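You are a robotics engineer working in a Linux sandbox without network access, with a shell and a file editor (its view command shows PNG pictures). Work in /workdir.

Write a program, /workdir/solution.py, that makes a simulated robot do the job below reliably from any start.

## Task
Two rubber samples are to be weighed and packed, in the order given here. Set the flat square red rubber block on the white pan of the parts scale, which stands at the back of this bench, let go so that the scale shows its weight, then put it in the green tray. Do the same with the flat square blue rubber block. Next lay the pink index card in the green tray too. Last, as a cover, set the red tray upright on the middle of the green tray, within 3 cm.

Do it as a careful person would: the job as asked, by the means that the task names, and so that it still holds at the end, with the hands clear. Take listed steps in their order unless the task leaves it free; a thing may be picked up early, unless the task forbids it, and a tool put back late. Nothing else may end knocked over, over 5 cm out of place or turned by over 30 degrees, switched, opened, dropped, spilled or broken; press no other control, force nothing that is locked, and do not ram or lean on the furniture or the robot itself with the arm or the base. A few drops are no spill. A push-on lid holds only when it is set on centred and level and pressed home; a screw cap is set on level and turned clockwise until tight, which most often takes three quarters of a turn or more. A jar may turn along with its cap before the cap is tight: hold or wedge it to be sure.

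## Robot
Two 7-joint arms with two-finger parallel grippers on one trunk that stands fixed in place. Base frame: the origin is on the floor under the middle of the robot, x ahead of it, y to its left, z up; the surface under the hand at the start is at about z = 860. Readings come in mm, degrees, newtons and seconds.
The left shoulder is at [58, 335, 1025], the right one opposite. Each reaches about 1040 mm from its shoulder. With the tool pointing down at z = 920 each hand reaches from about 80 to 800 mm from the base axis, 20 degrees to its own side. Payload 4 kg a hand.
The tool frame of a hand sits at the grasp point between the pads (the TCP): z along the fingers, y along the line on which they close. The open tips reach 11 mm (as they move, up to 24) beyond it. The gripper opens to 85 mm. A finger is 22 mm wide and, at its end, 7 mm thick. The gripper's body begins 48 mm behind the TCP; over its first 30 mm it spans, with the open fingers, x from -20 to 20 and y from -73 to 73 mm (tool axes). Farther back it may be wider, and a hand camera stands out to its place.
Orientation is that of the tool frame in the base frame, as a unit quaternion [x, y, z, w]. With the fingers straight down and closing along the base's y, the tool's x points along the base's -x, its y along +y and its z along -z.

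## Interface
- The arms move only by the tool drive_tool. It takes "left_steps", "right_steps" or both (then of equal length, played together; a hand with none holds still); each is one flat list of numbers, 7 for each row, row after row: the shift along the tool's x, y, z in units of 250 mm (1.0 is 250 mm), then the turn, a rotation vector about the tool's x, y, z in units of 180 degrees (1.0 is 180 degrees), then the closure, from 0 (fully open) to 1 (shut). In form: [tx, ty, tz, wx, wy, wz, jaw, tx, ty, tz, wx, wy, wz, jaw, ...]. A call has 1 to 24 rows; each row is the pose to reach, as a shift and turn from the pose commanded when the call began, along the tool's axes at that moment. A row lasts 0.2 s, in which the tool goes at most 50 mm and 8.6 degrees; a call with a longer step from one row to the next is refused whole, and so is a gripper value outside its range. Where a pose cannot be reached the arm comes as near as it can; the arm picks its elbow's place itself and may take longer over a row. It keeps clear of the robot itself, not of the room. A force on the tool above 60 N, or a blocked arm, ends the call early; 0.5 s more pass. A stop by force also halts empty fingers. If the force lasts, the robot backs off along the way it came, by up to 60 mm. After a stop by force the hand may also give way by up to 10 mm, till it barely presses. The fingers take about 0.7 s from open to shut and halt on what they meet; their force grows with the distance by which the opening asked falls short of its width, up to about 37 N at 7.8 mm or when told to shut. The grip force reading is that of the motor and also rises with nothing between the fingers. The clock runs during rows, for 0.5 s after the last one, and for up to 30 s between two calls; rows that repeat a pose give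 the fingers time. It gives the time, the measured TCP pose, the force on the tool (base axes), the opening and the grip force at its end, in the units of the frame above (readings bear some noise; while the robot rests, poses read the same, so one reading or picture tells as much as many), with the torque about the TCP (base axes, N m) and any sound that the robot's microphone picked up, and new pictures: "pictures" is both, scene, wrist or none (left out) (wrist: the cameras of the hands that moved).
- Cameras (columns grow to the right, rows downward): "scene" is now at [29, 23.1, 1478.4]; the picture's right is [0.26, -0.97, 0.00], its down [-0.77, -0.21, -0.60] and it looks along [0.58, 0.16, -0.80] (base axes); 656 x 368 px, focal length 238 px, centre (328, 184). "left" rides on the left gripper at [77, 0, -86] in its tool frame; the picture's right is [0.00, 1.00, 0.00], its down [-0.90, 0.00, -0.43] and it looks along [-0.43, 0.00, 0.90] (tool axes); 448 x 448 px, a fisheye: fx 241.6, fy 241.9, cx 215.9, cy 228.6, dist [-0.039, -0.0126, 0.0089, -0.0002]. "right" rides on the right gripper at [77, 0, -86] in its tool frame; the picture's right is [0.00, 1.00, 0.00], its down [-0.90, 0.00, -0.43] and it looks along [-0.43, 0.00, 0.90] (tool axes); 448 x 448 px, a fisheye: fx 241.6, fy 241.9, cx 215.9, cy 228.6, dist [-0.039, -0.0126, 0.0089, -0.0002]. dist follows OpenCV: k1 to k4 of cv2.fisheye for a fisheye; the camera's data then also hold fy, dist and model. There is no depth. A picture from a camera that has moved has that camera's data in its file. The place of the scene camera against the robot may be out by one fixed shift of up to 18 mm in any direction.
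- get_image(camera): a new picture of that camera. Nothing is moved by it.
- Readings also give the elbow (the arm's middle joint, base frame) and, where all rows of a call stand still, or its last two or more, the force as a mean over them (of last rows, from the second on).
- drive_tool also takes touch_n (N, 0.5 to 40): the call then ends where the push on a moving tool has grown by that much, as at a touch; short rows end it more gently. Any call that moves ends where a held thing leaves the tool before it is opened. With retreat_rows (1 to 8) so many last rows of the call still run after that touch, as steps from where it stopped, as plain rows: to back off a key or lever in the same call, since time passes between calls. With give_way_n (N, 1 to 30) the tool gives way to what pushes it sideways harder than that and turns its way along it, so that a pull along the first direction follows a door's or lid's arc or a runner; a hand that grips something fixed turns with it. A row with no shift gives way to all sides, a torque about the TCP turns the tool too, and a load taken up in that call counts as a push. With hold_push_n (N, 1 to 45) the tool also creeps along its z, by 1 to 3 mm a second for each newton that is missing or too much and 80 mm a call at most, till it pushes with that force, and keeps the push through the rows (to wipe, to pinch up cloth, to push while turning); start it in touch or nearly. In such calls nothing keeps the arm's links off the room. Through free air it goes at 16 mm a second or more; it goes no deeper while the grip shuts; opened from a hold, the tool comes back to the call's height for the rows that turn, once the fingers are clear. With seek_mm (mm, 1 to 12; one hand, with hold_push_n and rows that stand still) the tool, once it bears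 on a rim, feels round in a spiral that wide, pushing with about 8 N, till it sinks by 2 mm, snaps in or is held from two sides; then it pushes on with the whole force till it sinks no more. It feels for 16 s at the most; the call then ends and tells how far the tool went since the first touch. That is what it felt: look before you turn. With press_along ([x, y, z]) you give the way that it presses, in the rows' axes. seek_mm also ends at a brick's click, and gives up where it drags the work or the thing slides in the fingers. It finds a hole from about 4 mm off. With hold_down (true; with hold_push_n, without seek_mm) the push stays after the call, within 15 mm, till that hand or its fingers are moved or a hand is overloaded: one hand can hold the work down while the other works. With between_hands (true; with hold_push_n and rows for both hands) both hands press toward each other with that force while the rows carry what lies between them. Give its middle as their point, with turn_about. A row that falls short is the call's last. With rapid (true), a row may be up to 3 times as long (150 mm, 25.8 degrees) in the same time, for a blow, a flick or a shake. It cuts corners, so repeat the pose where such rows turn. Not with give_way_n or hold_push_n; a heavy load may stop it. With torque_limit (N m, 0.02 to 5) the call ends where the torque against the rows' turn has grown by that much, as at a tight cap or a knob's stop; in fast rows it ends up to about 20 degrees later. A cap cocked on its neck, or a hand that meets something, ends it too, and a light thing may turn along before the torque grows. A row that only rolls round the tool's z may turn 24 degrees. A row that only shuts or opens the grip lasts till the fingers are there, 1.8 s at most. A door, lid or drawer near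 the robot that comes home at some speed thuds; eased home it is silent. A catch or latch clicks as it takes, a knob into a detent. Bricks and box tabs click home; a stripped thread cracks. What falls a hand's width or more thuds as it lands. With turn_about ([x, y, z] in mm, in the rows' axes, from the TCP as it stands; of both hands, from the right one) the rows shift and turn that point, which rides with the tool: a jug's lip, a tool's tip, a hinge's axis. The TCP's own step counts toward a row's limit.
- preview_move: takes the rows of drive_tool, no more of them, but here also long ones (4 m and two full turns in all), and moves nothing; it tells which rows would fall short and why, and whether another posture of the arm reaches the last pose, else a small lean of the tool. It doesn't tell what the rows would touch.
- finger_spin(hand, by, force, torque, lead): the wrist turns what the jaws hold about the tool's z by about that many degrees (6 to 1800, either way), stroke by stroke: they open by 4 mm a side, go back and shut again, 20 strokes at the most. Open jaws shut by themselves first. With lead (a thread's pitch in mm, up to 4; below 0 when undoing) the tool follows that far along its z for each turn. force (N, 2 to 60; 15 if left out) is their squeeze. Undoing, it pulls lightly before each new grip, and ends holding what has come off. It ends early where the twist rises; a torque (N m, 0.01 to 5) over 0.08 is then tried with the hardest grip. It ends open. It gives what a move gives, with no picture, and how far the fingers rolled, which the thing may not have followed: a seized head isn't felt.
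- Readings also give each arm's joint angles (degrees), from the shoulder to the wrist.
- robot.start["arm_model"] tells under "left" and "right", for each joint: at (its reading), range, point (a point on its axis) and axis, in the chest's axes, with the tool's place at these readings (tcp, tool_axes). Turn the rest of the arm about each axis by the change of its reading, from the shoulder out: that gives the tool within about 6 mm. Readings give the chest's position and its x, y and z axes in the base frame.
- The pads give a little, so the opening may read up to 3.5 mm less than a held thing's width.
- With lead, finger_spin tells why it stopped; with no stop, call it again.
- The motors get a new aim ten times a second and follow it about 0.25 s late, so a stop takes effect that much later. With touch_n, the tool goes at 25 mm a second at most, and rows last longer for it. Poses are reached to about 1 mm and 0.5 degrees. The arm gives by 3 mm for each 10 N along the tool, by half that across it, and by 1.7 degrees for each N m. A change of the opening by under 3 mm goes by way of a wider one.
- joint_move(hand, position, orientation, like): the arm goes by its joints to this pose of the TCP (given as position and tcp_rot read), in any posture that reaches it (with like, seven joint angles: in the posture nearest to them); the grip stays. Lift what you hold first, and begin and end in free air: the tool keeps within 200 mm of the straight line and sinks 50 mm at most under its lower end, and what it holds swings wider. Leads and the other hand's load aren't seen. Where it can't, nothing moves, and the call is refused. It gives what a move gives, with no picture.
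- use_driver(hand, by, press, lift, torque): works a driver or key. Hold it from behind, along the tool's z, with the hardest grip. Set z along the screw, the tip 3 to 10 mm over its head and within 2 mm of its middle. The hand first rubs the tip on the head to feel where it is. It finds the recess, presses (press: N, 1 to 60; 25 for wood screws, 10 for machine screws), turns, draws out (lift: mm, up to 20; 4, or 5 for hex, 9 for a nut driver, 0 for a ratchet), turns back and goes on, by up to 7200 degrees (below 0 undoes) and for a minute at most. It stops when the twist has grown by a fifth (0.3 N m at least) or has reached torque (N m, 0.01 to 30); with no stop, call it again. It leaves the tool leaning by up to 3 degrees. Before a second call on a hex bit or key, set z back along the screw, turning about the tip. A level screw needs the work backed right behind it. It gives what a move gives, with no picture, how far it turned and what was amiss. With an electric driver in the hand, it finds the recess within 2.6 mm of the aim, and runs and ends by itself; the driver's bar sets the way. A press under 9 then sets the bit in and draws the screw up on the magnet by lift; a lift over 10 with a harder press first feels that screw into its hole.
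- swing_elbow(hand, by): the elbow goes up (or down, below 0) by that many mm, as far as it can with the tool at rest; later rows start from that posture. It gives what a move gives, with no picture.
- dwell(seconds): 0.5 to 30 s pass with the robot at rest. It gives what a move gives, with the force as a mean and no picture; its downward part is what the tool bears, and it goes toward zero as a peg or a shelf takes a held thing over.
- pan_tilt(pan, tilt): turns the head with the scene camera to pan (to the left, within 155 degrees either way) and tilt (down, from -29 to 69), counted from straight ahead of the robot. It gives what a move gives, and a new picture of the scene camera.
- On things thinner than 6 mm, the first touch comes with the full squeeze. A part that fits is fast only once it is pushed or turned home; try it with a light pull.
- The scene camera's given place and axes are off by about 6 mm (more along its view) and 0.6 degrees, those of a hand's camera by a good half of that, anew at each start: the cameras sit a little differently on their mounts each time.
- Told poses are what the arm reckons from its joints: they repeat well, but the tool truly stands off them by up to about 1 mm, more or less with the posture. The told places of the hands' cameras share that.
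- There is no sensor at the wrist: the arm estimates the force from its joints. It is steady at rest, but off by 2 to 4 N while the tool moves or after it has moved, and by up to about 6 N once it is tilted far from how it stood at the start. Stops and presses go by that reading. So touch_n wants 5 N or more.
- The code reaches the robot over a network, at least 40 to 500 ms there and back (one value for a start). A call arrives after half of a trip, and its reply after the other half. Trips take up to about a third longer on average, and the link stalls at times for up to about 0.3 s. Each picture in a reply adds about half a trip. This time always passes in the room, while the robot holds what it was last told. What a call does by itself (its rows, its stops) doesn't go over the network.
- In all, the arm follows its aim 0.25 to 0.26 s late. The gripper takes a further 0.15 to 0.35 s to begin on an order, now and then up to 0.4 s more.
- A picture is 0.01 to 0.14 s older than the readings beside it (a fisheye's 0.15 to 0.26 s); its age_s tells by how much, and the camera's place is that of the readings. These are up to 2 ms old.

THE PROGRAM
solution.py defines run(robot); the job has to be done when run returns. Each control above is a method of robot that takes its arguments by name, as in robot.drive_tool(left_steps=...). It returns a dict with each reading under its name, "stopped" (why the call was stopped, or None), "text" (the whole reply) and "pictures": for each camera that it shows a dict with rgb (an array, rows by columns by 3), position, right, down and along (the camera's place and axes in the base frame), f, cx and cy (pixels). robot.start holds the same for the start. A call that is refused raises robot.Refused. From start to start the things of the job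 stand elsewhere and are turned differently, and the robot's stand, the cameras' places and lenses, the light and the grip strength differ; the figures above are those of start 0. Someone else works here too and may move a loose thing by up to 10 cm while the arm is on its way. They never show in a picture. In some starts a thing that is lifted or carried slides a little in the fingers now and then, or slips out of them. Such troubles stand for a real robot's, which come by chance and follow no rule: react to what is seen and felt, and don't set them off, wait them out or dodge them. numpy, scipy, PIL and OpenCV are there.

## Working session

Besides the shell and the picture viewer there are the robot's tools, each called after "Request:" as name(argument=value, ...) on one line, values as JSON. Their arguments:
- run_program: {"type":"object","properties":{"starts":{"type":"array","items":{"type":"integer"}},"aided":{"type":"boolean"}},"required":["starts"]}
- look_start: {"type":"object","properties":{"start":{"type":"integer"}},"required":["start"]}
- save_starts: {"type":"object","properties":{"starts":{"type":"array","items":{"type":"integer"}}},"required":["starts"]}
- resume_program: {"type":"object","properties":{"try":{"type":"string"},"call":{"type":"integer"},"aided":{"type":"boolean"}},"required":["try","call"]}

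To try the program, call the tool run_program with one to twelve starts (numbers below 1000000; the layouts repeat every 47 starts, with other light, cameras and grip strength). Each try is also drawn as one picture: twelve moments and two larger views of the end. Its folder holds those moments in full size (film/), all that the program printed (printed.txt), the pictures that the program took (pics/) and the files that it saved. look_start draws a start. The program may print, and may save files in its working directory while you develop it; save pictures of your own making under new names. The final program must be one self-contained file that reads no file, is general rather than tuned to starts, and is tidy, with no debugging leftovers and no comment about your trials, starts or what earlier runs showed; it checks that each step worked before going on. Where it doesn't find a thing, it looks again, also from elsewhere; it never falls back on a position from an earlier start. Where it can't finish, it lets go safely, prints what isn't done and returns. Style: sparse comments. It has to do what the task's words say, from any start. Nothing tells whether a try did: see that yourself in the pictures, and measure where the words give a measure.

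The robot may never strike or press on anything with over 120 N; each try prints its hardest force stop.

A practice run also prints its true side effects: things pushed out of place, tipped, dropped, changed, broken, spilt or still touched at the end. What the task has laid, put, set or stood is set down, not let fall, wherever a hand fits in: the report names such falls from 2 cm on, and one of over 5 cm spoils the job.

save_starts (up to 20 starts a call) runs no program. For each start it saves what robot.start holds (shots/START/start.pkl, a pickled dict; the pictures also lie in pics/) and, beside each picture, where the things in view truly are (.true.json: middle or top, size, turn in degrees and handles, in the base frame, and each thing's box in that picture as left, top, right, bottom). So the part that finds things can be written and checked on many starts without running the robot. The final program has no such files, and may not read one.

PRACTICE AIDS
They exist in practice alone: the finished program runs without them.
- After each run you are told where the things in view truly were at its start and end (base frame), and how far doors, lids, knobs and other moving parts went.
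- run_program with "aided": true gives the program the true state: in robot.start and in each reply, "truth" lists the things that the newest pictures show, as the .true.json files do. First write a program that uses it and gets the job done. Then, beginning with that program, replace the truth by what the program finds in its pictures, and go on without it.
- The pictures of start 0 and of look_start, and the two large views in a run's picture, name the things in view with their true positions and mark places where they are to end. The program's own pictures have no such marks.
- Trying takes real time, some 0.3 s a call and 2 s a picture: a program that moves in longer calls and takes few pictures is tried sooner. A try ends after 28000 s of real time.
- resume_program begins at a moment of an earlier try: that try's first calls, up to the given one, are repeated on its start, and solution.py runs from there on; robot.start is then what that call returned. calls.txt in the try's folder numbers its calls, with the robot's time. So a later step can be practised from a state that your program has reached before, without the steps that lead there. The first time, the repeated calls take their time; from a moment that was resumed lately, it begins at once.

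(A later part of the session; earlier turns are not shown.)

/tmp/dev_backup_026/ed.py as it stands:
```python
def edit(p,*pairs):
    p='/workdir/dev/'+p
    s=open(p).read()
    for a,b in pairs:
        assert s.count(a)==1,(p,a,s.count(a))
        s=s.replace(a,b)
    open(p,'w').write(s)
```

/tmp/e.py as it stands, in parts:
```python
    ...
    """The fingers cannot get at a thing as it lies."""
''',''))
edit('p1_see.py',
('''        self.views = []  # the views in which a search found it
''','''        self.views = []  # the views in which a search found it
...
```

```bash
cd /workdir; cp -r dev /tmp/dev_backup_026; python3 - <<'EOF'
s=open('/tmp/e.py').read()
s=s.replace("""''',''),
('''        self.views = []  # the views in which a search found it""","""''',''))
edit('p1_see.py',
('''        self.views = []  # the views in which a search found it""",1)
open('/tmp/e.py','w').write(s)
EOF
cat dev/ed.py; grep -n "class Thing" dev/p*.py; python3 /tmp/e.py; cat dev/p4_plan.py
```

```text
def edit(p,*pairs):
    p='/workdir/dev/'+p
    s=open(p).read()
    for a,b in pairs:
        assert s.count(a)==1,(p,a,s.count(a))
        s=s.replace(a,b)
    open(p,'w').write(s)
dev/p1_see.py:42:class Thing:
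# ---------------------------------------------------------------- planning

UPPER_ARM, FOREARM = 421.0, 314.5
SLIDE_LAG = 7.0  # by which a dragged thing falls behind the fingertips
BLOCK_TILTS = (-35, -28, -20, -10, 0, 10, 17, 24, 30, 36, 42, 47, 52, 57, 61)


@functools.lru_cache(maxsize=None)
def hand_points(opening):
    """Points on the hand, less the very ends of the fingers, which work right above a surface."""
    points = np.concatenate([box_points(low, high, 12 if high[2] > -30 else 26) for low, high in hand_boxes(opening)])
    points[:, 2] = np.minimum(points[:, 2], tip_reach(opening) - 5)
    return points[points[:, 2] > -230]


def fingertips(opening):
    return box_corners((-11, -opening / 2 - 7, tip_reach(opening)), (11, opening / 2 + 7, tip_reach(opening)))[::2]


def swept_points(grasp):
    """Points through which the fingertips pass as they close."""
    ys = np.linspace(grasp.width / 2 + 1, grasp.opening / 2, 5)
    return np.array(list(itertools.product((-11, 0, 11), [*ys, *-ys], [tip_reach(grasp.opening) - 2])))


def posture_cost(T):
    """How awkward the poses are for the arm; infinite where it cannot take them."""
    offset = wrist_offset(T)
    distance = norm(offset)
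    span = np.clip(distance, NEAREST, UPPER_ARM + FOREARM)
    slope = np.arctan2(offset[..., 2], norm(offset[..., :2])) - np.arccos(
        np.clip((span ** 2 + FOREARM ** 2 - UPPER_ARM ** 2) / (2 * span * FOREARM), -1, 1))
    outward = offset[..., :2] / norm(offset[..., :2])[..., None]
    bend = np.degrees(np.arccos(np.clip(
        (T[..., :2, 2] * outward).sum(-1) * np.cos(slope) + T[..., 2, 2] * np.sin(slope), -1, 1)))
    roll = np.abs(tool_coordinates(T)[..., 3] - azimuth(T) - 180)
    cost = (roll / 90) ** 2 + (np.maximum(roll - 115, 0) / 12) ** 2 + (tilt_of(T) / 30) ** 2 \
        + (np.maximum(distance - 705, 0) / 20) ** 2 + (np.maximum(320 - distance, 0) / 25) ** 2 \
        + (np.maximum(22 - bend, 0) / 6) ** 2
    return np.where((distance < NEAREST) | (distance > FARTHEST + 0.5) | (bend > 113) | (roll > 150), np.inf, cost)


# Tool poses in the thing's frame before and after the fingers close; a flush grasp has the fingertips on the bench.
Grasp = collections.namedtuple("Grasp", "before after width opening cost flush", defaults=[False])


def pinch(tips, closing, tilt, width):
    """The tool pose whose fingers close along that line and end at that point, leant about the line by tilt."""
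    up = upward(closing)
    ahead, c, s = np.cross(up, closing), math.cos(math.radians(tilt)), math.sin(math.radians(tilt))
    T = np.eye(4)
    T[:3, :3] = np.column_stack([c * ahead + s * up, closing, s * ahead - c * up])
    return shifted(T, tips + 9 * s * ahead + 11 * abs(s) * up - tip_reach(width) * T[:3, 2])


def tray_grasps(tray):
    """Pinches on a wall."""
    for side, half in zip((0, 90, 180, 270), tuple(tray.high[1::-1]) * 2):
        for sign, tilt, along, opening in itertools.product((1, -1), (-12, 0, 12, 24, 34), (-25, 0, 25), (30, 18)):
            tips = np.array([along, half - tray.wall / 2, tray.size[2] - 25])
            T = pose(yaw=side) @ pinch(tips, np.array([0.0, sign, 0]), tilt, tray.wall)
            yield Grasp(T, T, tray.wall, opening, (side % 180 > 0) + (along / 12) ** 2 + (tilt / 20) ** 2 + (opening < 30))


def card_grasps(card):
    """Pinches across the width. Only a deep one is secure, and that needs room below the card."""
    width = card.size[1]
    for closing in np.array([[0.0, 1, 0], [0, -1, 0]]):
        for tilt, along, depth in itertools.product((-10, 0, 10, 18), (-53, -40, -25, 0, 25, 40, 53), (13, 10, 6)):
            T = pinch(np.array([along, 0, -depth]), closing, tilt, width)
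            yield Grasp(T, T, width, FULL_OPENING, (along / 40) ** 2 + (tilt / 15) ** 2 + ((13 - depth) / 2) ** 2)
        for tilt, along in itertools.product((-12, -6, 0, 6, 12), (-40, -25, -12, 0, 12, 25, 40)):
            T = pinch(np.array([along, 0, 0]), closing, tilt, width)
            yield Grasp(T, T, width, FULL_OPENING, (along / 12) ** 2 + 2.5 * abs(tilt), True)


def block_grasps(block):
    """Pinches on two opposite faces, however the block lies. A skew one turns the block as the fingers close."""
    to_block, middle = inverse(block.pose), apply(block.pose, block.middle)
    room = middle[2] - apply(block.pose, block.points)[:, 2].min() - 2.5
    for axis, sign in itertools.product(range(3), (1, -1)):
        closing, width = sign * block.pose[:3, axis], block.size[axis]
        if abs(closing[2]) > 0.65:
            continue
        deepest = min(10, room - abs(closing[2]) * (width / 2 + 12))
        if block.level:
            skews = (-24, -18, -12, -6, 6, 12, 18, 24)
            styles = [(deepest, 0, 22, 0), (deepest, 0, 10, 2)] + [(deepest, s, 26, 1.5 * abs(s)) for s in skews]
        else:
            styles = [(deepest - less, 0, spare, less / 2 + 2 * (spare < 20) + 8 * (axis == 2))
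                      for less in (0, 8, 15, 21) for spare in (22, 10) if less < room + deepest - 5]
        for (depth, skew, spare, cost), tilt in itertools.product(styles, BLOCK_TILTS):
            before, after = (to_block @ pinch(middle - depth * upward(closing), line, tilt, width)
                             for line in (apply(pose(yaw=skew), closing), closing))
            yield Grasp(before, after, width, int(width + spare), cost)


def drags(thing, motion, opening):
    """Strokes with both fingertips on the thing's upper face, and their costs; a leaning thing is pressed at its foot."""
    top = thing.pose if thing.pose[2, 2] > 0 else thing.flipped(thing.pose)
    for axis, sign, u, v in itertools.product((0, 1), (1, -1), (-1, 0, 1), (-1, 0, 1)):
        margin = np.roll((opening / 2 + 10, 14), axis)
        tips = apply(top, np.array([*(thing.high[:2] - margin) * (u, v), thing.size[2]]))
        start = pinch(tips, sign * top[:3, axis], 0, opening)
        yield within_reach([start, motion @ start]), tips[2] - top[2, 3] + 40 * abs(top[2, axis]) + abs(u) + abs(v)


def tucks(thing, tray):
    """Strokes of the shut fingers, just above the rim, that push what juts out over it into the tray; and their costs."""
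    for side, half in zip((0, 90, 180, 270), tuple(tray.high[:2]) * 2):
        wall = tray.pose @ pose(yaw=side) @ pose((half - tray.wall, 0, tray.size[2]))
        points = apply(inverse(wall) @ thing.pose, thing.points)
        jut = points[:, 0].max()
        along = points[points[:, 0] > jut - 8, 1].mean()
        for sign in (1, -1) if jut > 0 else ():
            ends = within_reach([wall @ pinch(np.array([x, along, 0]), np.array([0.0, sign, 0]), 0, 0) for x in (jut + 24, 6)])
            ends[:, 2, 3] += wall[2, 3] + 1 - apply(ends, fingertips(0))[..., 2].min(-1)
            yield ends, 30 - jut / 2


def release_opening(width):
    return int(min(FULL_OPENING - 2, width + (9 if width > 30 else 22)))


class World:
    """What is known about the bench, and the choice of grasps and routes that follows from it."""

    def __init__(self, things):
        self.things = things
        self.pan = None
        self.clutter = Clutter()
        self.failed_grasps = []

    def lying(self, without=None):
        return [thing for thing in self.things if thing.pose is not None and thing is not without]

    def distances(self, points, things):
        result = [thing.distance(points) for thing in things]
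        if self.pan is not None:
            local = apply(inverse(self.pan), points)
            result.append(np.min([box_distance(local, *box) for box in SCALE_BOXES], 0))
        return result

    def gap(self, points, without):
        return np.min(self.distances(points, self.lying(without)))

    def floor(self, points, without=None):
        """The height at which something small would come to rest at each point."""
        def over(frame, half_size):
            return (np.abs(apply(inverse(frame), points)[..., :2]) < half_size).all(-1)

        levels = [(points[..., 1] < self.clutter.left_edge + 4) * BENCH, over(self.pan, PAN_HALF) * PAN_TOP]
        levels += [over(thing.pose, thing.high[:2]) * (thing.pose[2, 3] + (thing.wall or thing.size[2]))
                   for thing in self.lying(without) if thing.level]
        return np.max(levels, 0)

    def height_map(self, margin=0, modelled=False):
        """Heights of the clutter, widened by margin cells, with or without the things that have models."""
        ground = self.clutter.voxels[:, :, 0]
        for distance in self.distances(ground, self.lying()):
            self.clutter.cleared |= ndimage.binary_fill_holes(distance < 22)
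        heights = ndimage.maximum_filter(self.clutter.heights(), 1 + 2 * margin)
        if not modelled:
            return heights
        solids = [apply(thing.pose, box_points(thing.low, thing.high, 8)) for thing in self.lying()]
        if self.pan is not None:
            solids += [apply(self.pan, box_points(*box, 8)) for box in SCALE_BOXES]
        tops = np.zeros(heights.shape)
        for points in solids:
            np.maximum.at(tops, self.clutter.cells(points), points[:, 2])
        return np.maximum(heights, ndimage.maximum_filter(tops, 3))

    def hazard_map(self):
        """How much harm a thing would do, or come to, if it fell at each spot."""
        hazards = np.minimum(self.height_map(2, modelled=True) - BENCH, 45) / 8 + (self.height_map(4) > BENCH + 20) * 5
        hazards[:, self.clutter.ys > self.clutter.left_edge - 45] = 15
        if self.pan is not None:
            local = apply(inverse(self.pan), self.clutter.voxels[:, :, 0])
            hazards[box_distance(local, *SCALE_BOXES[0]) < 10] = 1
            hazards[np.min([box_distance(local, *box) for box in SCALE_BOXES[1:]], 0) < 35] = 15
        return ndimage.uniform_filter(hazards, 3)

    def clear_spots(self, near, count=6):
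        """Spots of bare bench with room round them, and their costs."""
        spots = self.clutter.voxels[:, :, 0, :2].reshape(-1, 2)
        room = ndimage.distance_transform_edt(self.hazard_map() < 0.1).ravel() * Clutter.CELL
        costs = (np.maximum(60 - room, 0) / 12) ** 2 + norm(spots - near) / 200 + (norm(spots - (560, 100)) / 150) ** 2
        for _ in range(count):
            best = costs.argmin()
            yield spots[best], costs[best]
            costs = costs + 1000 * (norm(spots - spots[best]) < 60)

    def crowding(self, points, heights, without=None):
        """A cost for each set of points that grows as they near anything, and steeply once they are in it."""
        off_bench = np.maximum(points[..., 2] - BENCH + 3, points[..., 1] - self.clutter.left_edge - 2)
        gaps = [d.min(-1) for d in self.distances(points, self.lying(without)) + [off_bench]]
        cost = sum((np.maximum(7 - gap, 0) / 3) ** 2 + 25 * np.maximum(1 - gap, 0) for gap in gaps)
        ground = heights[self.clutter.cells(points)]
        buried = (ground + 4 - points[..., 2]) * (ground > BENCH + 15)
        return cost + np.clip(buried.max(-1), 0, 30) / 4 + np.minimum((buried > 0).sum(-1), 60) / 5

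    def placements(self, thing, tool, grip, targets, release, heights):
        """Tool poses that bring a thing, held at grip, to the targets, with their costs; the best comes first."""
        poses, costs = targets
        exact = poses @ inverse(grip)
        turn = tool_coordinates(exact)[:, 3] - tool_coordinates(tool)[3]
        lean = np.maximum(norm(wrist_offset(exact)) - FARTHEST, 0) / 5
        costs = costs + (turn * thing.size[0] / 9000) ** 2 + (lean / (1.5 if thing.wall else 3)) ** 2
        costs = costs + 1000 * ((tilt_of(exact) > 63) | (exact[:, 2, 2] > 0))
        camera_drop = np.maximum(-exact[:, 2, 0] - 0.55, 0) * 100
        chosen = np.argsort(costs + camera_drop + np.minimum(posture_cost(exact), np.where(lean > 0, 8, np.inf)))[:24]
        tools = within_reach(exact[chosen])
        for _ in range(2):
            astray = apply(poses[chosen], thing.middle[None]) - apply(tools @ grip, thing.middle[None])
            astray[:, 0, 2] = poses[chosen, 2, 3] - apply(tools @ grip, thing.points)[..., 2].min(-1)
            tools = within_reach(shifted(tools, astray[:, 0]))
        costs = costs[chosen] + posture_cost(tools) + self.crowding(apply(tools, hand_points(release)), heights, thing)
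        return [(costs[i], tools[i]) for i in np.argsort(costs) if costs[i] < 1000]

    def ranked_grasps(self, thing, grasps, targets):
        """Grasps that suit both the thing's place and its targets, with their costs."""
        tools = thing.pose @ np.array([grasp.before for grasp in grasps])
        tips = apply(tools, np.array([fingertips(grasp.width) for grasp in grasps]))
        costs = posture_cost(tools) + [grasp.cost for grasp in grasps]
        costs[(tips[..., 2] < self.floor(tips, thing) - 1).any(-1)] = np.inf
        heights = self.height_map()
        chosen = [i for i in np.argsort(costs)[:400] if np.isfinite(costs[i])]
        for i in chosen:
            costs[i] += self.crowding(apply(tools[i], hand_points(grasps[i].opening)), heights) \
                + 1000 * (self.gap(apply(tools[i], swept_points(grasps[i])), thing) < 0.5) \
                + sum(15 for T in self.failed_grasps if max(difference(T, tools[i])) < 15)
        ranked = []
        for i in sorted(chosen, key=costs.__getitem__)[:200]:
            if len(ranked) > 4 and costs[i] > min(cost for cost, _ in ranked):
                break
            grasp = grasps[i]
            options = self.placements(thing, tools[i], inverse(grasp.after), targets, release_opening(grasp.width), heights)
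            if options:
                ranked.append((costs[i] + options[0][0], grasp))
        return ranked

    def roomier_place(self, thing):
        """The motion along its support that gives a thing clearly more room and meets nothing on the way, or None."""
        points = apply(thing.pose, thing.points)
        middle, level, span = points.mean(0), self.floor(thing.foot, thing), np.arange(-200, 201, 2.0)
        cells = np.stack(np.meshgrid(middle[0] + span, middle[1] + span, [level + 8], indexing="ij"), -1)[:, :, 0]
        free = (np.abs(self.floor(cells, thing) - level) < 2) & (self.distances(cells, [])[0] > 0) \
            & (self.height_map()[self.clutter.cells(cells)] < BENCH + 15) & (cells[..., 0] > 200)
        room = 2 * (ndimage.distance_transform_edt(free) - ndimage.distance_transform_edt(~free))
        moves = np.array(list(itertools.product(range(-96, 97, 6), range(-96, 97, 6), range(-20, 21, 10))))
        shift, turn, share = moves @ (1, 1j, 0), moves[:, 2], np.linspace(0, 1, 7)[:, None, None]
        spots = (points - middle) @ (1, 1j, 0) * np.exp(1j * share * np.radians(turn)[:, None]) + share * shift[:, None]
        gaps = np.minimum(room[tuple(np.round([spots.real / 2, spots.imag / 2]).astype(int) + 100)].min(-1), 32)
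        best = np.argmax(gaps[-1] - abs(shift) / 8 - abs(turn) / 8 - 1000 * (gaps.min(0) < np.minimum(gaps[0] - 2, 6)))
        if gaps[-1, best] < gaps[0, best] + 6:
            return None
        lead = 1 + SLIDE_LAG / max(abs(shift[best]), SLIDE_LAG)
        return pose(middle + lead * moves[best] * (1, 1, 0), turn[best] * 1.25) @ pose(-middle)

    def ranked_strokes(self, thing, strokes, opening):
        heights = self.height_map()
        ranked = [(cost + (posture_cost(ends) + self.crowding(apply(ends, hand_points(opening)), heights, thing)).sum(), ends)
                  for ends, cost in strokes]
        return [ends for cost, ends in sorted(ranked, key=lambda stroke: stroke[0]) if cost < 90]

    def route(self, start, goal, body, load, lowest):
        """Tool coordinates that take the body's points from start to goal, just above everything and above lowest.

        The way bends, and the turn comes early or late, so that a load stays low and over bare bench.
        """
        heights = np.maximum(self.height_map(2, modelled=True), lowest)
        hazards = self.hazard_map()
        sideways = np.array([start[1] - goal[1], goal[0] - start[0]])
        detours = (0, -50, 50, -110, 110, -190, 190) if norm(sideways) > 120 else (0,)
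        spread = np.linspace(0, 1, 2 + int(max(norm(sideways) / 22, norm(goal[3:] - start[3:]) / 5)))[:, None]
        ways = []
        for first, second, turning in itertools.product(detours, detours, (1, 0.5, 2)):
            if load is None and (first != second or turning != 1):
                continue
            track = start + spread * (goal - start)
            track[:, 3:] = start[3:] + spread ** turning * (goal - start)[3:]
            bulge = 6.75 * spread * (1 - spread) * (first * (1 - spread) + second * spread) * 0.6
            track[:, :2] += bulge * sideways / max(norm(sideways), 1)
            poses = within_reach(tool_pose(track))
            steps = norm(np.diff(track[:, :2], axis=0, prepend=track[:1, :2]))
            cost = steps.sum() + 1000 * (norm(wrist_offset(poses)).min() < NEAREST - 10) \
                + 10 * np.maximum(tilt_of(poses) - tilt_of(tool_pose(track)), 0).max() + 15 * (turning != 1)
            if load is not None:
                cost += (steps + 5) @ hazards[self.clutter.cells(apply(poses, load))].mean(-1)
            ways.append((cost, track, steps))
        best = None
        for cost, track, steps in sorted(ways, key=lambda way: way[0])[:25]:
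            track[:, 2] = min(start[2], goal[2])
            for _ in range(2):
                points = apply(within_reach(tool_pose(track)), body)
                track[:, 2] += np.maximum(heights[self.clutter.cells(points)] + 14 - points[..., 2], 0).max(-1)
            apart = np.abs(np.arange(len(track))[:, None] - np.arange(len(track)))
            floor = np.concatenate([[max(start[2], track[0, 2])], track[1:-1, 2], [max(goal[2], track[-1, 2])]])
            track[:, 2] = (floor - 14 * np.maximum(apart - 1, 0)).max(1)
            cost += (steps + 5) @ (track[:, 2] - BENCH) / (150 if load is None else 30)
            if best is None or cost < best[0]:
                best = cost, track
        return best[1]
```

```bash
cd /workdir; cat dev/p5_job.py | sed -n 1,330p
```

```text
# ---------------------------------------------------------------- the robot's skills

# Tool coordinates from which the hand camera sees the whole work area, from all sides.
VANTAGES = np.array([[380, 170, 1090, 70, 0, 0], [400, -110, 1100, 150, 0, 0], [330, 100, 1060, 245, 0, 0],
                     [560, 60, 1080, 215, 15, 0], [780, 130, 1040, 160, 35, 0]], float)
SCALE_VANTAGES = np.array([[330, -150, 1090, 120, 0, 0], [380, -230, 1100, 190, 0, 0], [300, -60, 1100, 90, 0, 0]], float)
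HOME = np.array([390, 190, 1070, 155, 0, 0], float)
STACK_HEIGHT = WALL + 16  # of a block's top in a tray
DETOUR_COST, WORST_COST = 40, 220


class Worker:
    """Keeps track of the things, picks them up and sets them down."""

    def __init__(self, robot):
        self.robot = robot
        self.arm = Arm(robot)
        self.red_block = Thing("red block", "red", (44, 44, 16), corner=1)
        self.blue_block = Thing("blue block", "blue", (44, 44, 16), corner=1)
        self.card = Thing("index card", "pink", (127, 76, 2))
        self.green_tray = Thing("green tray", "green", (150, 120, 35), corner=6, wall=WALL)
        self.red_tray = Thing("red tray", "red", (150, 120, 35), corner=6, wall=WALL)
        self.blocks = self.red_block, self.blue_block
        self.world = World([*self.blocks, self.card, self.green_tray, self.red_tray])
        self.packed = {}  # what lies in the green tray, and where
        self.hand_correction, self.head_correction = np.zeros(6), np.zeros(6)
        self.held = self.grasp = self.grip = self.source = None
        self.rng = np.random.default_rng(0)

    # ---- looking

    def hand_view(self):
        """The exposure wavers, so a glaring picture is taken again."""
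        views = []
        while len(views) < 5 and all(view.glaring for view in views):
            views.append(View(self.arm.picture(), self.hand_correction, self.arm.pose, self.arm.opening))
        return min(views, key=lambda view: view.white[1])

    def head_view(self):
        picture = self.robot.get_image(camera="scene")["pictures"]["scene"]
        view = View(picture, self.head_correction, self.arm.pose, self.arm.opening)
        view.hide_arm(self.arm.joints)
        if self.held:
            view.hide(self.held, self.arm.pose @ self.grip)
        return view

    def survey(self):
        """Looks over the bench from several sides, which also calibrates the cameras."""
        self.arm.park_right_hand()
        self.robot.pan_tilt(pan=5, tilt=52)
        self.arm.set_opening(FULL_OPENING)
        if not self.arm.swing_to(VANTAGES[0]):
            self.unwind()
        views, head_views = [], []
        for vantage in VANTAGES:
            self.arm.move(vantage)
            views.append(self.hand_view())
            if not head_views or views[-1].glaring:
                head_views.append(self.head_view())
        for _ in range(2):
            seen = [(fit.score * min(view.pixels_per_mm(fit.pose[:3, 3]), 0.7), view, thing, fit.pose)
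                    for view in views for thing in self.world.things
                    for fit in sightings(view, thing)[:1] if fit.good(coverage=0.6)]
            self.hand_correction[:] = calibrate(self.hand_correction, [item[1:] for item in seen])
        for _, _, thing, T in sorted(seen, key=lambda item: item[0]):
            self.record(thing, T)
        align(head_views, self.world.lying())
        for view in [view for view in views if not view.glaring] + head_views[1:]:
            self.world.clutter.add(view)
        for view in views:
            self.world.clutter.add_edge(view)
        self.locate_pan(views)
        for thing in self.world.things:
            if thing.pose is None and not any(self.find_level(thing, view) for view in head_views):
                self.find(thing)

    def locate_pan(self, views):
        for vantage in [*SCALE_VANTAGES, None]:
            pans = [(view.pixels_per_mm(T[:3, 3]), T) for view in views for T in [find_pan(view)] if T is not None]
            if pans:
                self.world.pan = max(pans, key=lambda item: item[0])[1]
                return
            if vantage is not None:
                self.arm.move(vantage)
                views = [self.hand_view(), self.head_view()]
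        raise Setback("the scale is not to be seen")

    def look(self):
        """A view from the hand. It also checks the hold on a held thing, and notices things that were moved."""
        view = self.hand_view()
        if self.held:
            self.measure_hold(view)
            view.hide(self.held, self.arm.pose @ self.grip)
        self.world.clutter.add(self.head_view() if view.glaring else view)
        self.world.clutter.add_edge(view)
        for thing in self.world.lying():
            if view.share_without(thing) > 0.3 and thing.level and thing not in self.packed and not view.washes_out(thing):
                self.resight(thing, [view], 0.7)
        return view

    def look_from(self, station):
        self.travel(station, descend=False)
        return self.look()

    def above(self, spot, height, roll=0.0):
        heading = math.degrees(math.atan2(spot[1] - SHOULDER[1], spot[0] - SHOULDER[0])) + 180 + roll
        outward = spot[:2] - SHOULDER[:2]
        spot = SHOULDER[:2] + outward * max(1, NEAREST / norm(outward))
        return tool_coordinates(within_reach(tool_pose([*spot, BENCH + height, heading, 0, 0])))

    def measure_hold(self, view):
        tool, thing = self.arm.pose, self.held
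        self.check_hold()
        fits = []
        for sigma, spans in ((6, 1, 6, 0.7, 4, 1), (10, 5, 2)), ((15, 3, 12, 8, 20, 8), (25, 15, 8, 4, 2)):
            fits.append(Sighting([view], thing, tool @ self.grip, sigma, spans, tool))
            if fits[-1].support > 0.8:
                break
        best = max(fits, key=lambda fit: fit.support)
        if best.support > (0.8 if view.washes_out(thing) else 0.6):
            self.grip = inverse(tool) @ best.pose

    def check_hold(self):
        if self.held and self.arm.opening < self.grasp.width - min(5, self.grasp.width * 0.7):
            thing, self.held = self.held, None
            thing.last_spot = (self.arm.pose @ self.grip)[:2, 3]
            raise Setback(f"the {thing.name} slipped out of the fingers")

    def record(self, thing, T):
        thing.pose, thing.last_spot = T, T[:2, 3]
        if thing is self.green_tray:
            for content, place in self.packed.items():
                self.record(content, T @ place)

    def resight(self, thing, views, coverage):
        """Looks in the views for a thing that lies level, not far from where it was; tells whether it was seen."""
        fits = [fit for view in views for fit in sightings(view, thing, thing.pose[2, 3])
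                if fit.good(4, coverage) and norm(fit.pose[:2, 3] - thing.last_spot) < 150]
        if fits:
            T = max(fits, key=lambda fit: fit.score).pose
            if norm(T[:2, 3] - thing.last_spot) > 8:
                turns = round(float(yaw_of(thing.pose) - yaw_of(T)) / thing.period)
                self.record(thing, T @ pose(yaw=turns * thing.period))
                thing.views = []
        return bool(fits)

    def track(self, view, thing, coverage=0.35):
        """Refines a thing's pose from a view; tells whether it was seen there."""
        if thing.level:
            fit = Sighting([view], thing, thing.pose, (60, 60, 0.25, 0, 0, 40), (12, 6, 3, 2))
            if fit.good(coverage=coverage):
                self.record(thing, pose((*fit.pose[:2, 3], thing.pose[2, 3]), yaw_of(fit.pose)))
                return True
        if view.washes_out(thing):
            return self.confirm_from_head(thing)
        if not thing.views:
            return False
        charts = self.charts(thing.views + [view], thing, thing.last_spot)
        middles, turns = np.tile(apply(thing.pose, thing.middle), (10, 1)), np.tile(thing.pose[:3, :3], (10, 1, 1))
        T, _ = refine(charts, middles, turns, (1, 0), self.rng)
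        scores = [chart.scores(apply(T, thing.middle)[None], T[None, :3, :3])[0] for chart in charts]
        if scores[-1] < 0.35 * np.mean(scores[:-1]):
            return False
        self.record(thing, thing.pose @ pose((inverse(thing.pose) @ T)[:3, 3] * (1, 1, 0)) if thing.level else T)
        return True

    def confirm_from_head(self, thing):
        """The head camera is coarse, so it only tells whether the thing may still be where it is thought to be."""
        view = self.head_view()
        if thing.level:
            fit = Sighting([view], thing, thing.pose, spans=(12, 6, 3, 2))
            if fit.good(4, 0.6) and not self.near(thing, fit.pose, 5):
                self.record(thing, fit.pose)
        return view.share_without(thing) < 0.3

    @staticmethod
    def near(thing, expected, distance):
        moved, turned = difference(thing.pose, expected)
        return moved < distance and turned < distance

    # ---- searching

    def charts(self, views, thing, spot):
        lookalikes = [self.red_tray] if thing is self.red_block and self.red_tray.pose is not None else []
        views = [view for view in views if not view.washes_out(thing)] or views
        return [Chart(view, thing, spot, lookalikes) for view in views]

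    def candidates(self, view, thing):
        """Spots where a patch of the thing's colour might be, or hide, the thing."""
        largest = self.red_tray if thing is self.red_block else thing
        for contour in view.blobs(thing.colour):
            spot, sides, _ = cv2.minAreaRect(view.on_plane(contour, BENCH + 15)[:, :2].astype(np.float32))
            on_console = any(box_distance(apply(inverse(self.world.pan), np.array([*spot, BENCH + 15])), *box) < 0
                             for box in SCALE_BOXES[1:])
            if in_work_area(spot) and spot[1] < self.world.clutter.left_edge + 30 and not on_console \
                    and 0.2 * np.prod(thing.size[:2]) < np.prod(sides) < 3 * np.prod(largest.size[:2]):
                yield np.array(spot)

    def examine(self, thing, spot):
        """Looks at a spot from three sides. Returns the score, the pose and the views of the best fit there."""
        height = 115 + thing.size[0] / 3
        views = [self.look_from(self.above(spot, height + more, roll)) for more, roll in ((0, -50), (40, 0), (0, 50))]
        for tray in self.green_tray, self.red_tray:
            if tray.pose is not None and norm(tray.last_spot - spot) < 150:
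                self.track(views[1], tray, 0.5)
        T, score = search(self.charts(views, thing, spot), self.world.floor, self.rng)
        if T is not None and self.world.height_map()[self.world.clutter.cells(apply(T, thing.middle))] > BENCH + 15:
            score *= 0.6
        return score, T, views

    def find(self, thing):
        """Searches for a thing that may lie anyhow: first where it was last, then all over the bench."""
        last = VANTAGES[3, :2] if thing.last_spot is None else thing.last_spot
        thing.pose, thing.views = None, []
        self.packed.pop(thing, None)
        if not self.held:
            self.arm.set_opening(FULL_OPENING)
        tried, best = [], (0.27, None, None)
        for station in [self.above(last, 200), *sorted(VANTAGES, key=lambda v: norm(v[:2] - last)), None]:
            view = self.look_from(station) if station is not None else self.head_view()
            if thing not in self.blocks and (
                    self.find_level(thing, view) or view.washes_out(thing) and self.find_level(thing, self.head_view())):
                return
            for spot in sorted(self.candidates(view, thing), key=lambda spot: norm(spot - last)):
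                if best[0] < 0.5 and len(tried) < 5 and all(norm(spot - other) > 50 for other in tried):
                    tried.append(spot)
                    best = max(best, self.examine(thing, spot), key=lambda found: found[0])
            if best[0] >= 0.5:
                break
        if best[1] is None:
            raise Setback(f"the {thing.name} is not to be seen")
        self.adopt(thing, *best[1:])

    def find_level(self, thing, view):
        """Looks for a thing that lies flat on the bench, or where it belongs in or on the green tray."""
        tray = self.green_tray
        for fit in sightings(view, thing):
            if fit.good(4, 0.6) and self.world.floor(apply(fit.pose, thing.points)).max() < BENCH + 1:
                self.record(thing, fit.pose)
                return True
        if tray.pose is not None:
            for fit in sightings(view, thing, BENCH + (tray.size[2] if thing.wall else STACK_HEIGHT)):
                if fit.good(4, 0.5) and norm(fit.pose[:2, 3] - tray.last_spot) < 25:
                    self.record(thing, fit.pose)
                    return True
        return False

    def adopt(self, thing, T, views):
        T = T if T[2, 2] > 0 else thing.flipped(T)
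        if thing in self.blocks:
            T = self.label_up(thing, T, views)
        floor = self.world.floor(T[:3, 3])
        if T[2, 2] > 0 and tilt_of(T) < 15:
            flat = Sighting(views, thing, pose((*T[:2, 3], floor), yaw_of(T)), spans=(6, 3, 2))
            if flat.support > 0.9 and flat.coverage > 0.6:
                T = flat.pose
            elif tilt_of(T) < 4.5:
                T = pose((*T[:2, 3], floor if abs(T[2, 3] - floor) < 4 else T[2, 3]), yaw_of(T))
        thing.views = views
        self.record(thing, T)

    def label_up(self, block, T, views):
        """Of the two poses that fit a block, the one whose upper face bears the label."""
        sides = [T, block.flipped(T)]
        evidence = [label_contrast(views, block, side) for side in sides]
        if not max(evidence)[0]:
            outward = (T[:2, 3] - SHOULDER[:2]) / norm(T[:2, 3] - SHOULDER[:2])
            facing = T[:2, 2] * (1 if T[:2, 2] @ outward > 0 else -1)
            views.append(self.look_from(self.above(T[:2, 3] + 110 * facing - 60 * outward, 110)))
            evidence = [label_contrast(views, block, side) for side in sides]
        shown = int(evidence[1] > evidence[0])
        return sides[shown if evidence[shown][1] > 0.18 or not evidence[shown][0] else 1 - shown]

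    # ---- moving

    def go(self, *waypoints, **options):
        stopped = self.arm.move(*waypoints, **options)
        if stopped and self.held and "left the tool" in stopped:
            self.arm.wait()
        self.check_hold()
        return stopped

    def travel(self, goal, descend=True):
        goal = tool_coordinates(within_reach(goal)) if goal.ndim == 2 else goal
        body, load = hand_points(int(self.arm.opening)), None
        if self.held:
            load = apply(self.grip, self.held.points)
            body = np.concatenate([body, load])
        lowest = BENCH + (-6 if self.held and self.grasp.flush else 28)
        track = self.world.route(self.arm.coordinates, goal, body, load, lowest)
        stopped = self.go(*track, *[goal][:descend], step=30 if self.held else 40, turn=6.5)
        if stopped:
            raise Setback(f"the arm was stopped on its way ({stopped})")

    def unwind(self):
        """Restores the arm's usual posture, well above the bench."""
        with contextlib.suppress(Setback):
            self.travel(HOME)
        if self.arm.pose[2, 3] > BENCH + 150:
            self.arm.swing_to(HOME)
        self.check_hold()

    def lower(self, target, beyond=0.0, up=UP):
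        """Goes down to the target and beyond mm on, till it touches; returns how far above the target it ends."""
        def height():
            return (self.arm.pose[:3, 3] - target[:3, 3]) @ up

        if height() > 10:
            self.go(shifted(target, 8 * up), step=5, turn=2, touch_n=9)
        for _ in range(3):
            before = height()
            if not self.go(shifted(target, -beyond * up), step=2, turn=2, touch_n=5.5) \
                    or height() < 2.5 or before - height() < 2.5:
                break
        return height()

    def rise(self, by, up=UP):
        self.go(within_reach(shifted(self.arm.pose, by * up)), step=12 if self.held else 15, turn=3)

    # ---- picking up

    def choose_grasp(self, thing, targets, aside):
        """The best grasp, and whether it serves only to set the thing aside for a better one."""
        grasps = list((tray_grasps if thing.wall else card_grasps if thing is self.card else block_grasps)(thing))
        secure = [grasp for grasp in grasps if not grasp.flush]
        plans = [(cost, grasp, False) for cost, grasp in self.world.ranked_grasps(thing, secure, targets())]
        if aside and min([plan[0] for plan in plans], default=np.inf) > DETOUR_COST:
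            plans += [(cost + DETOUR_COST, grasp, True) for cost, grasp in self.world.ranked_grasps(thing, grasps, aside())]
        for cost, grasp, detour in sorted(plans, key=lambda plan: plan[0])[:8]:
            tool = thing.pose @ grasp.before
```

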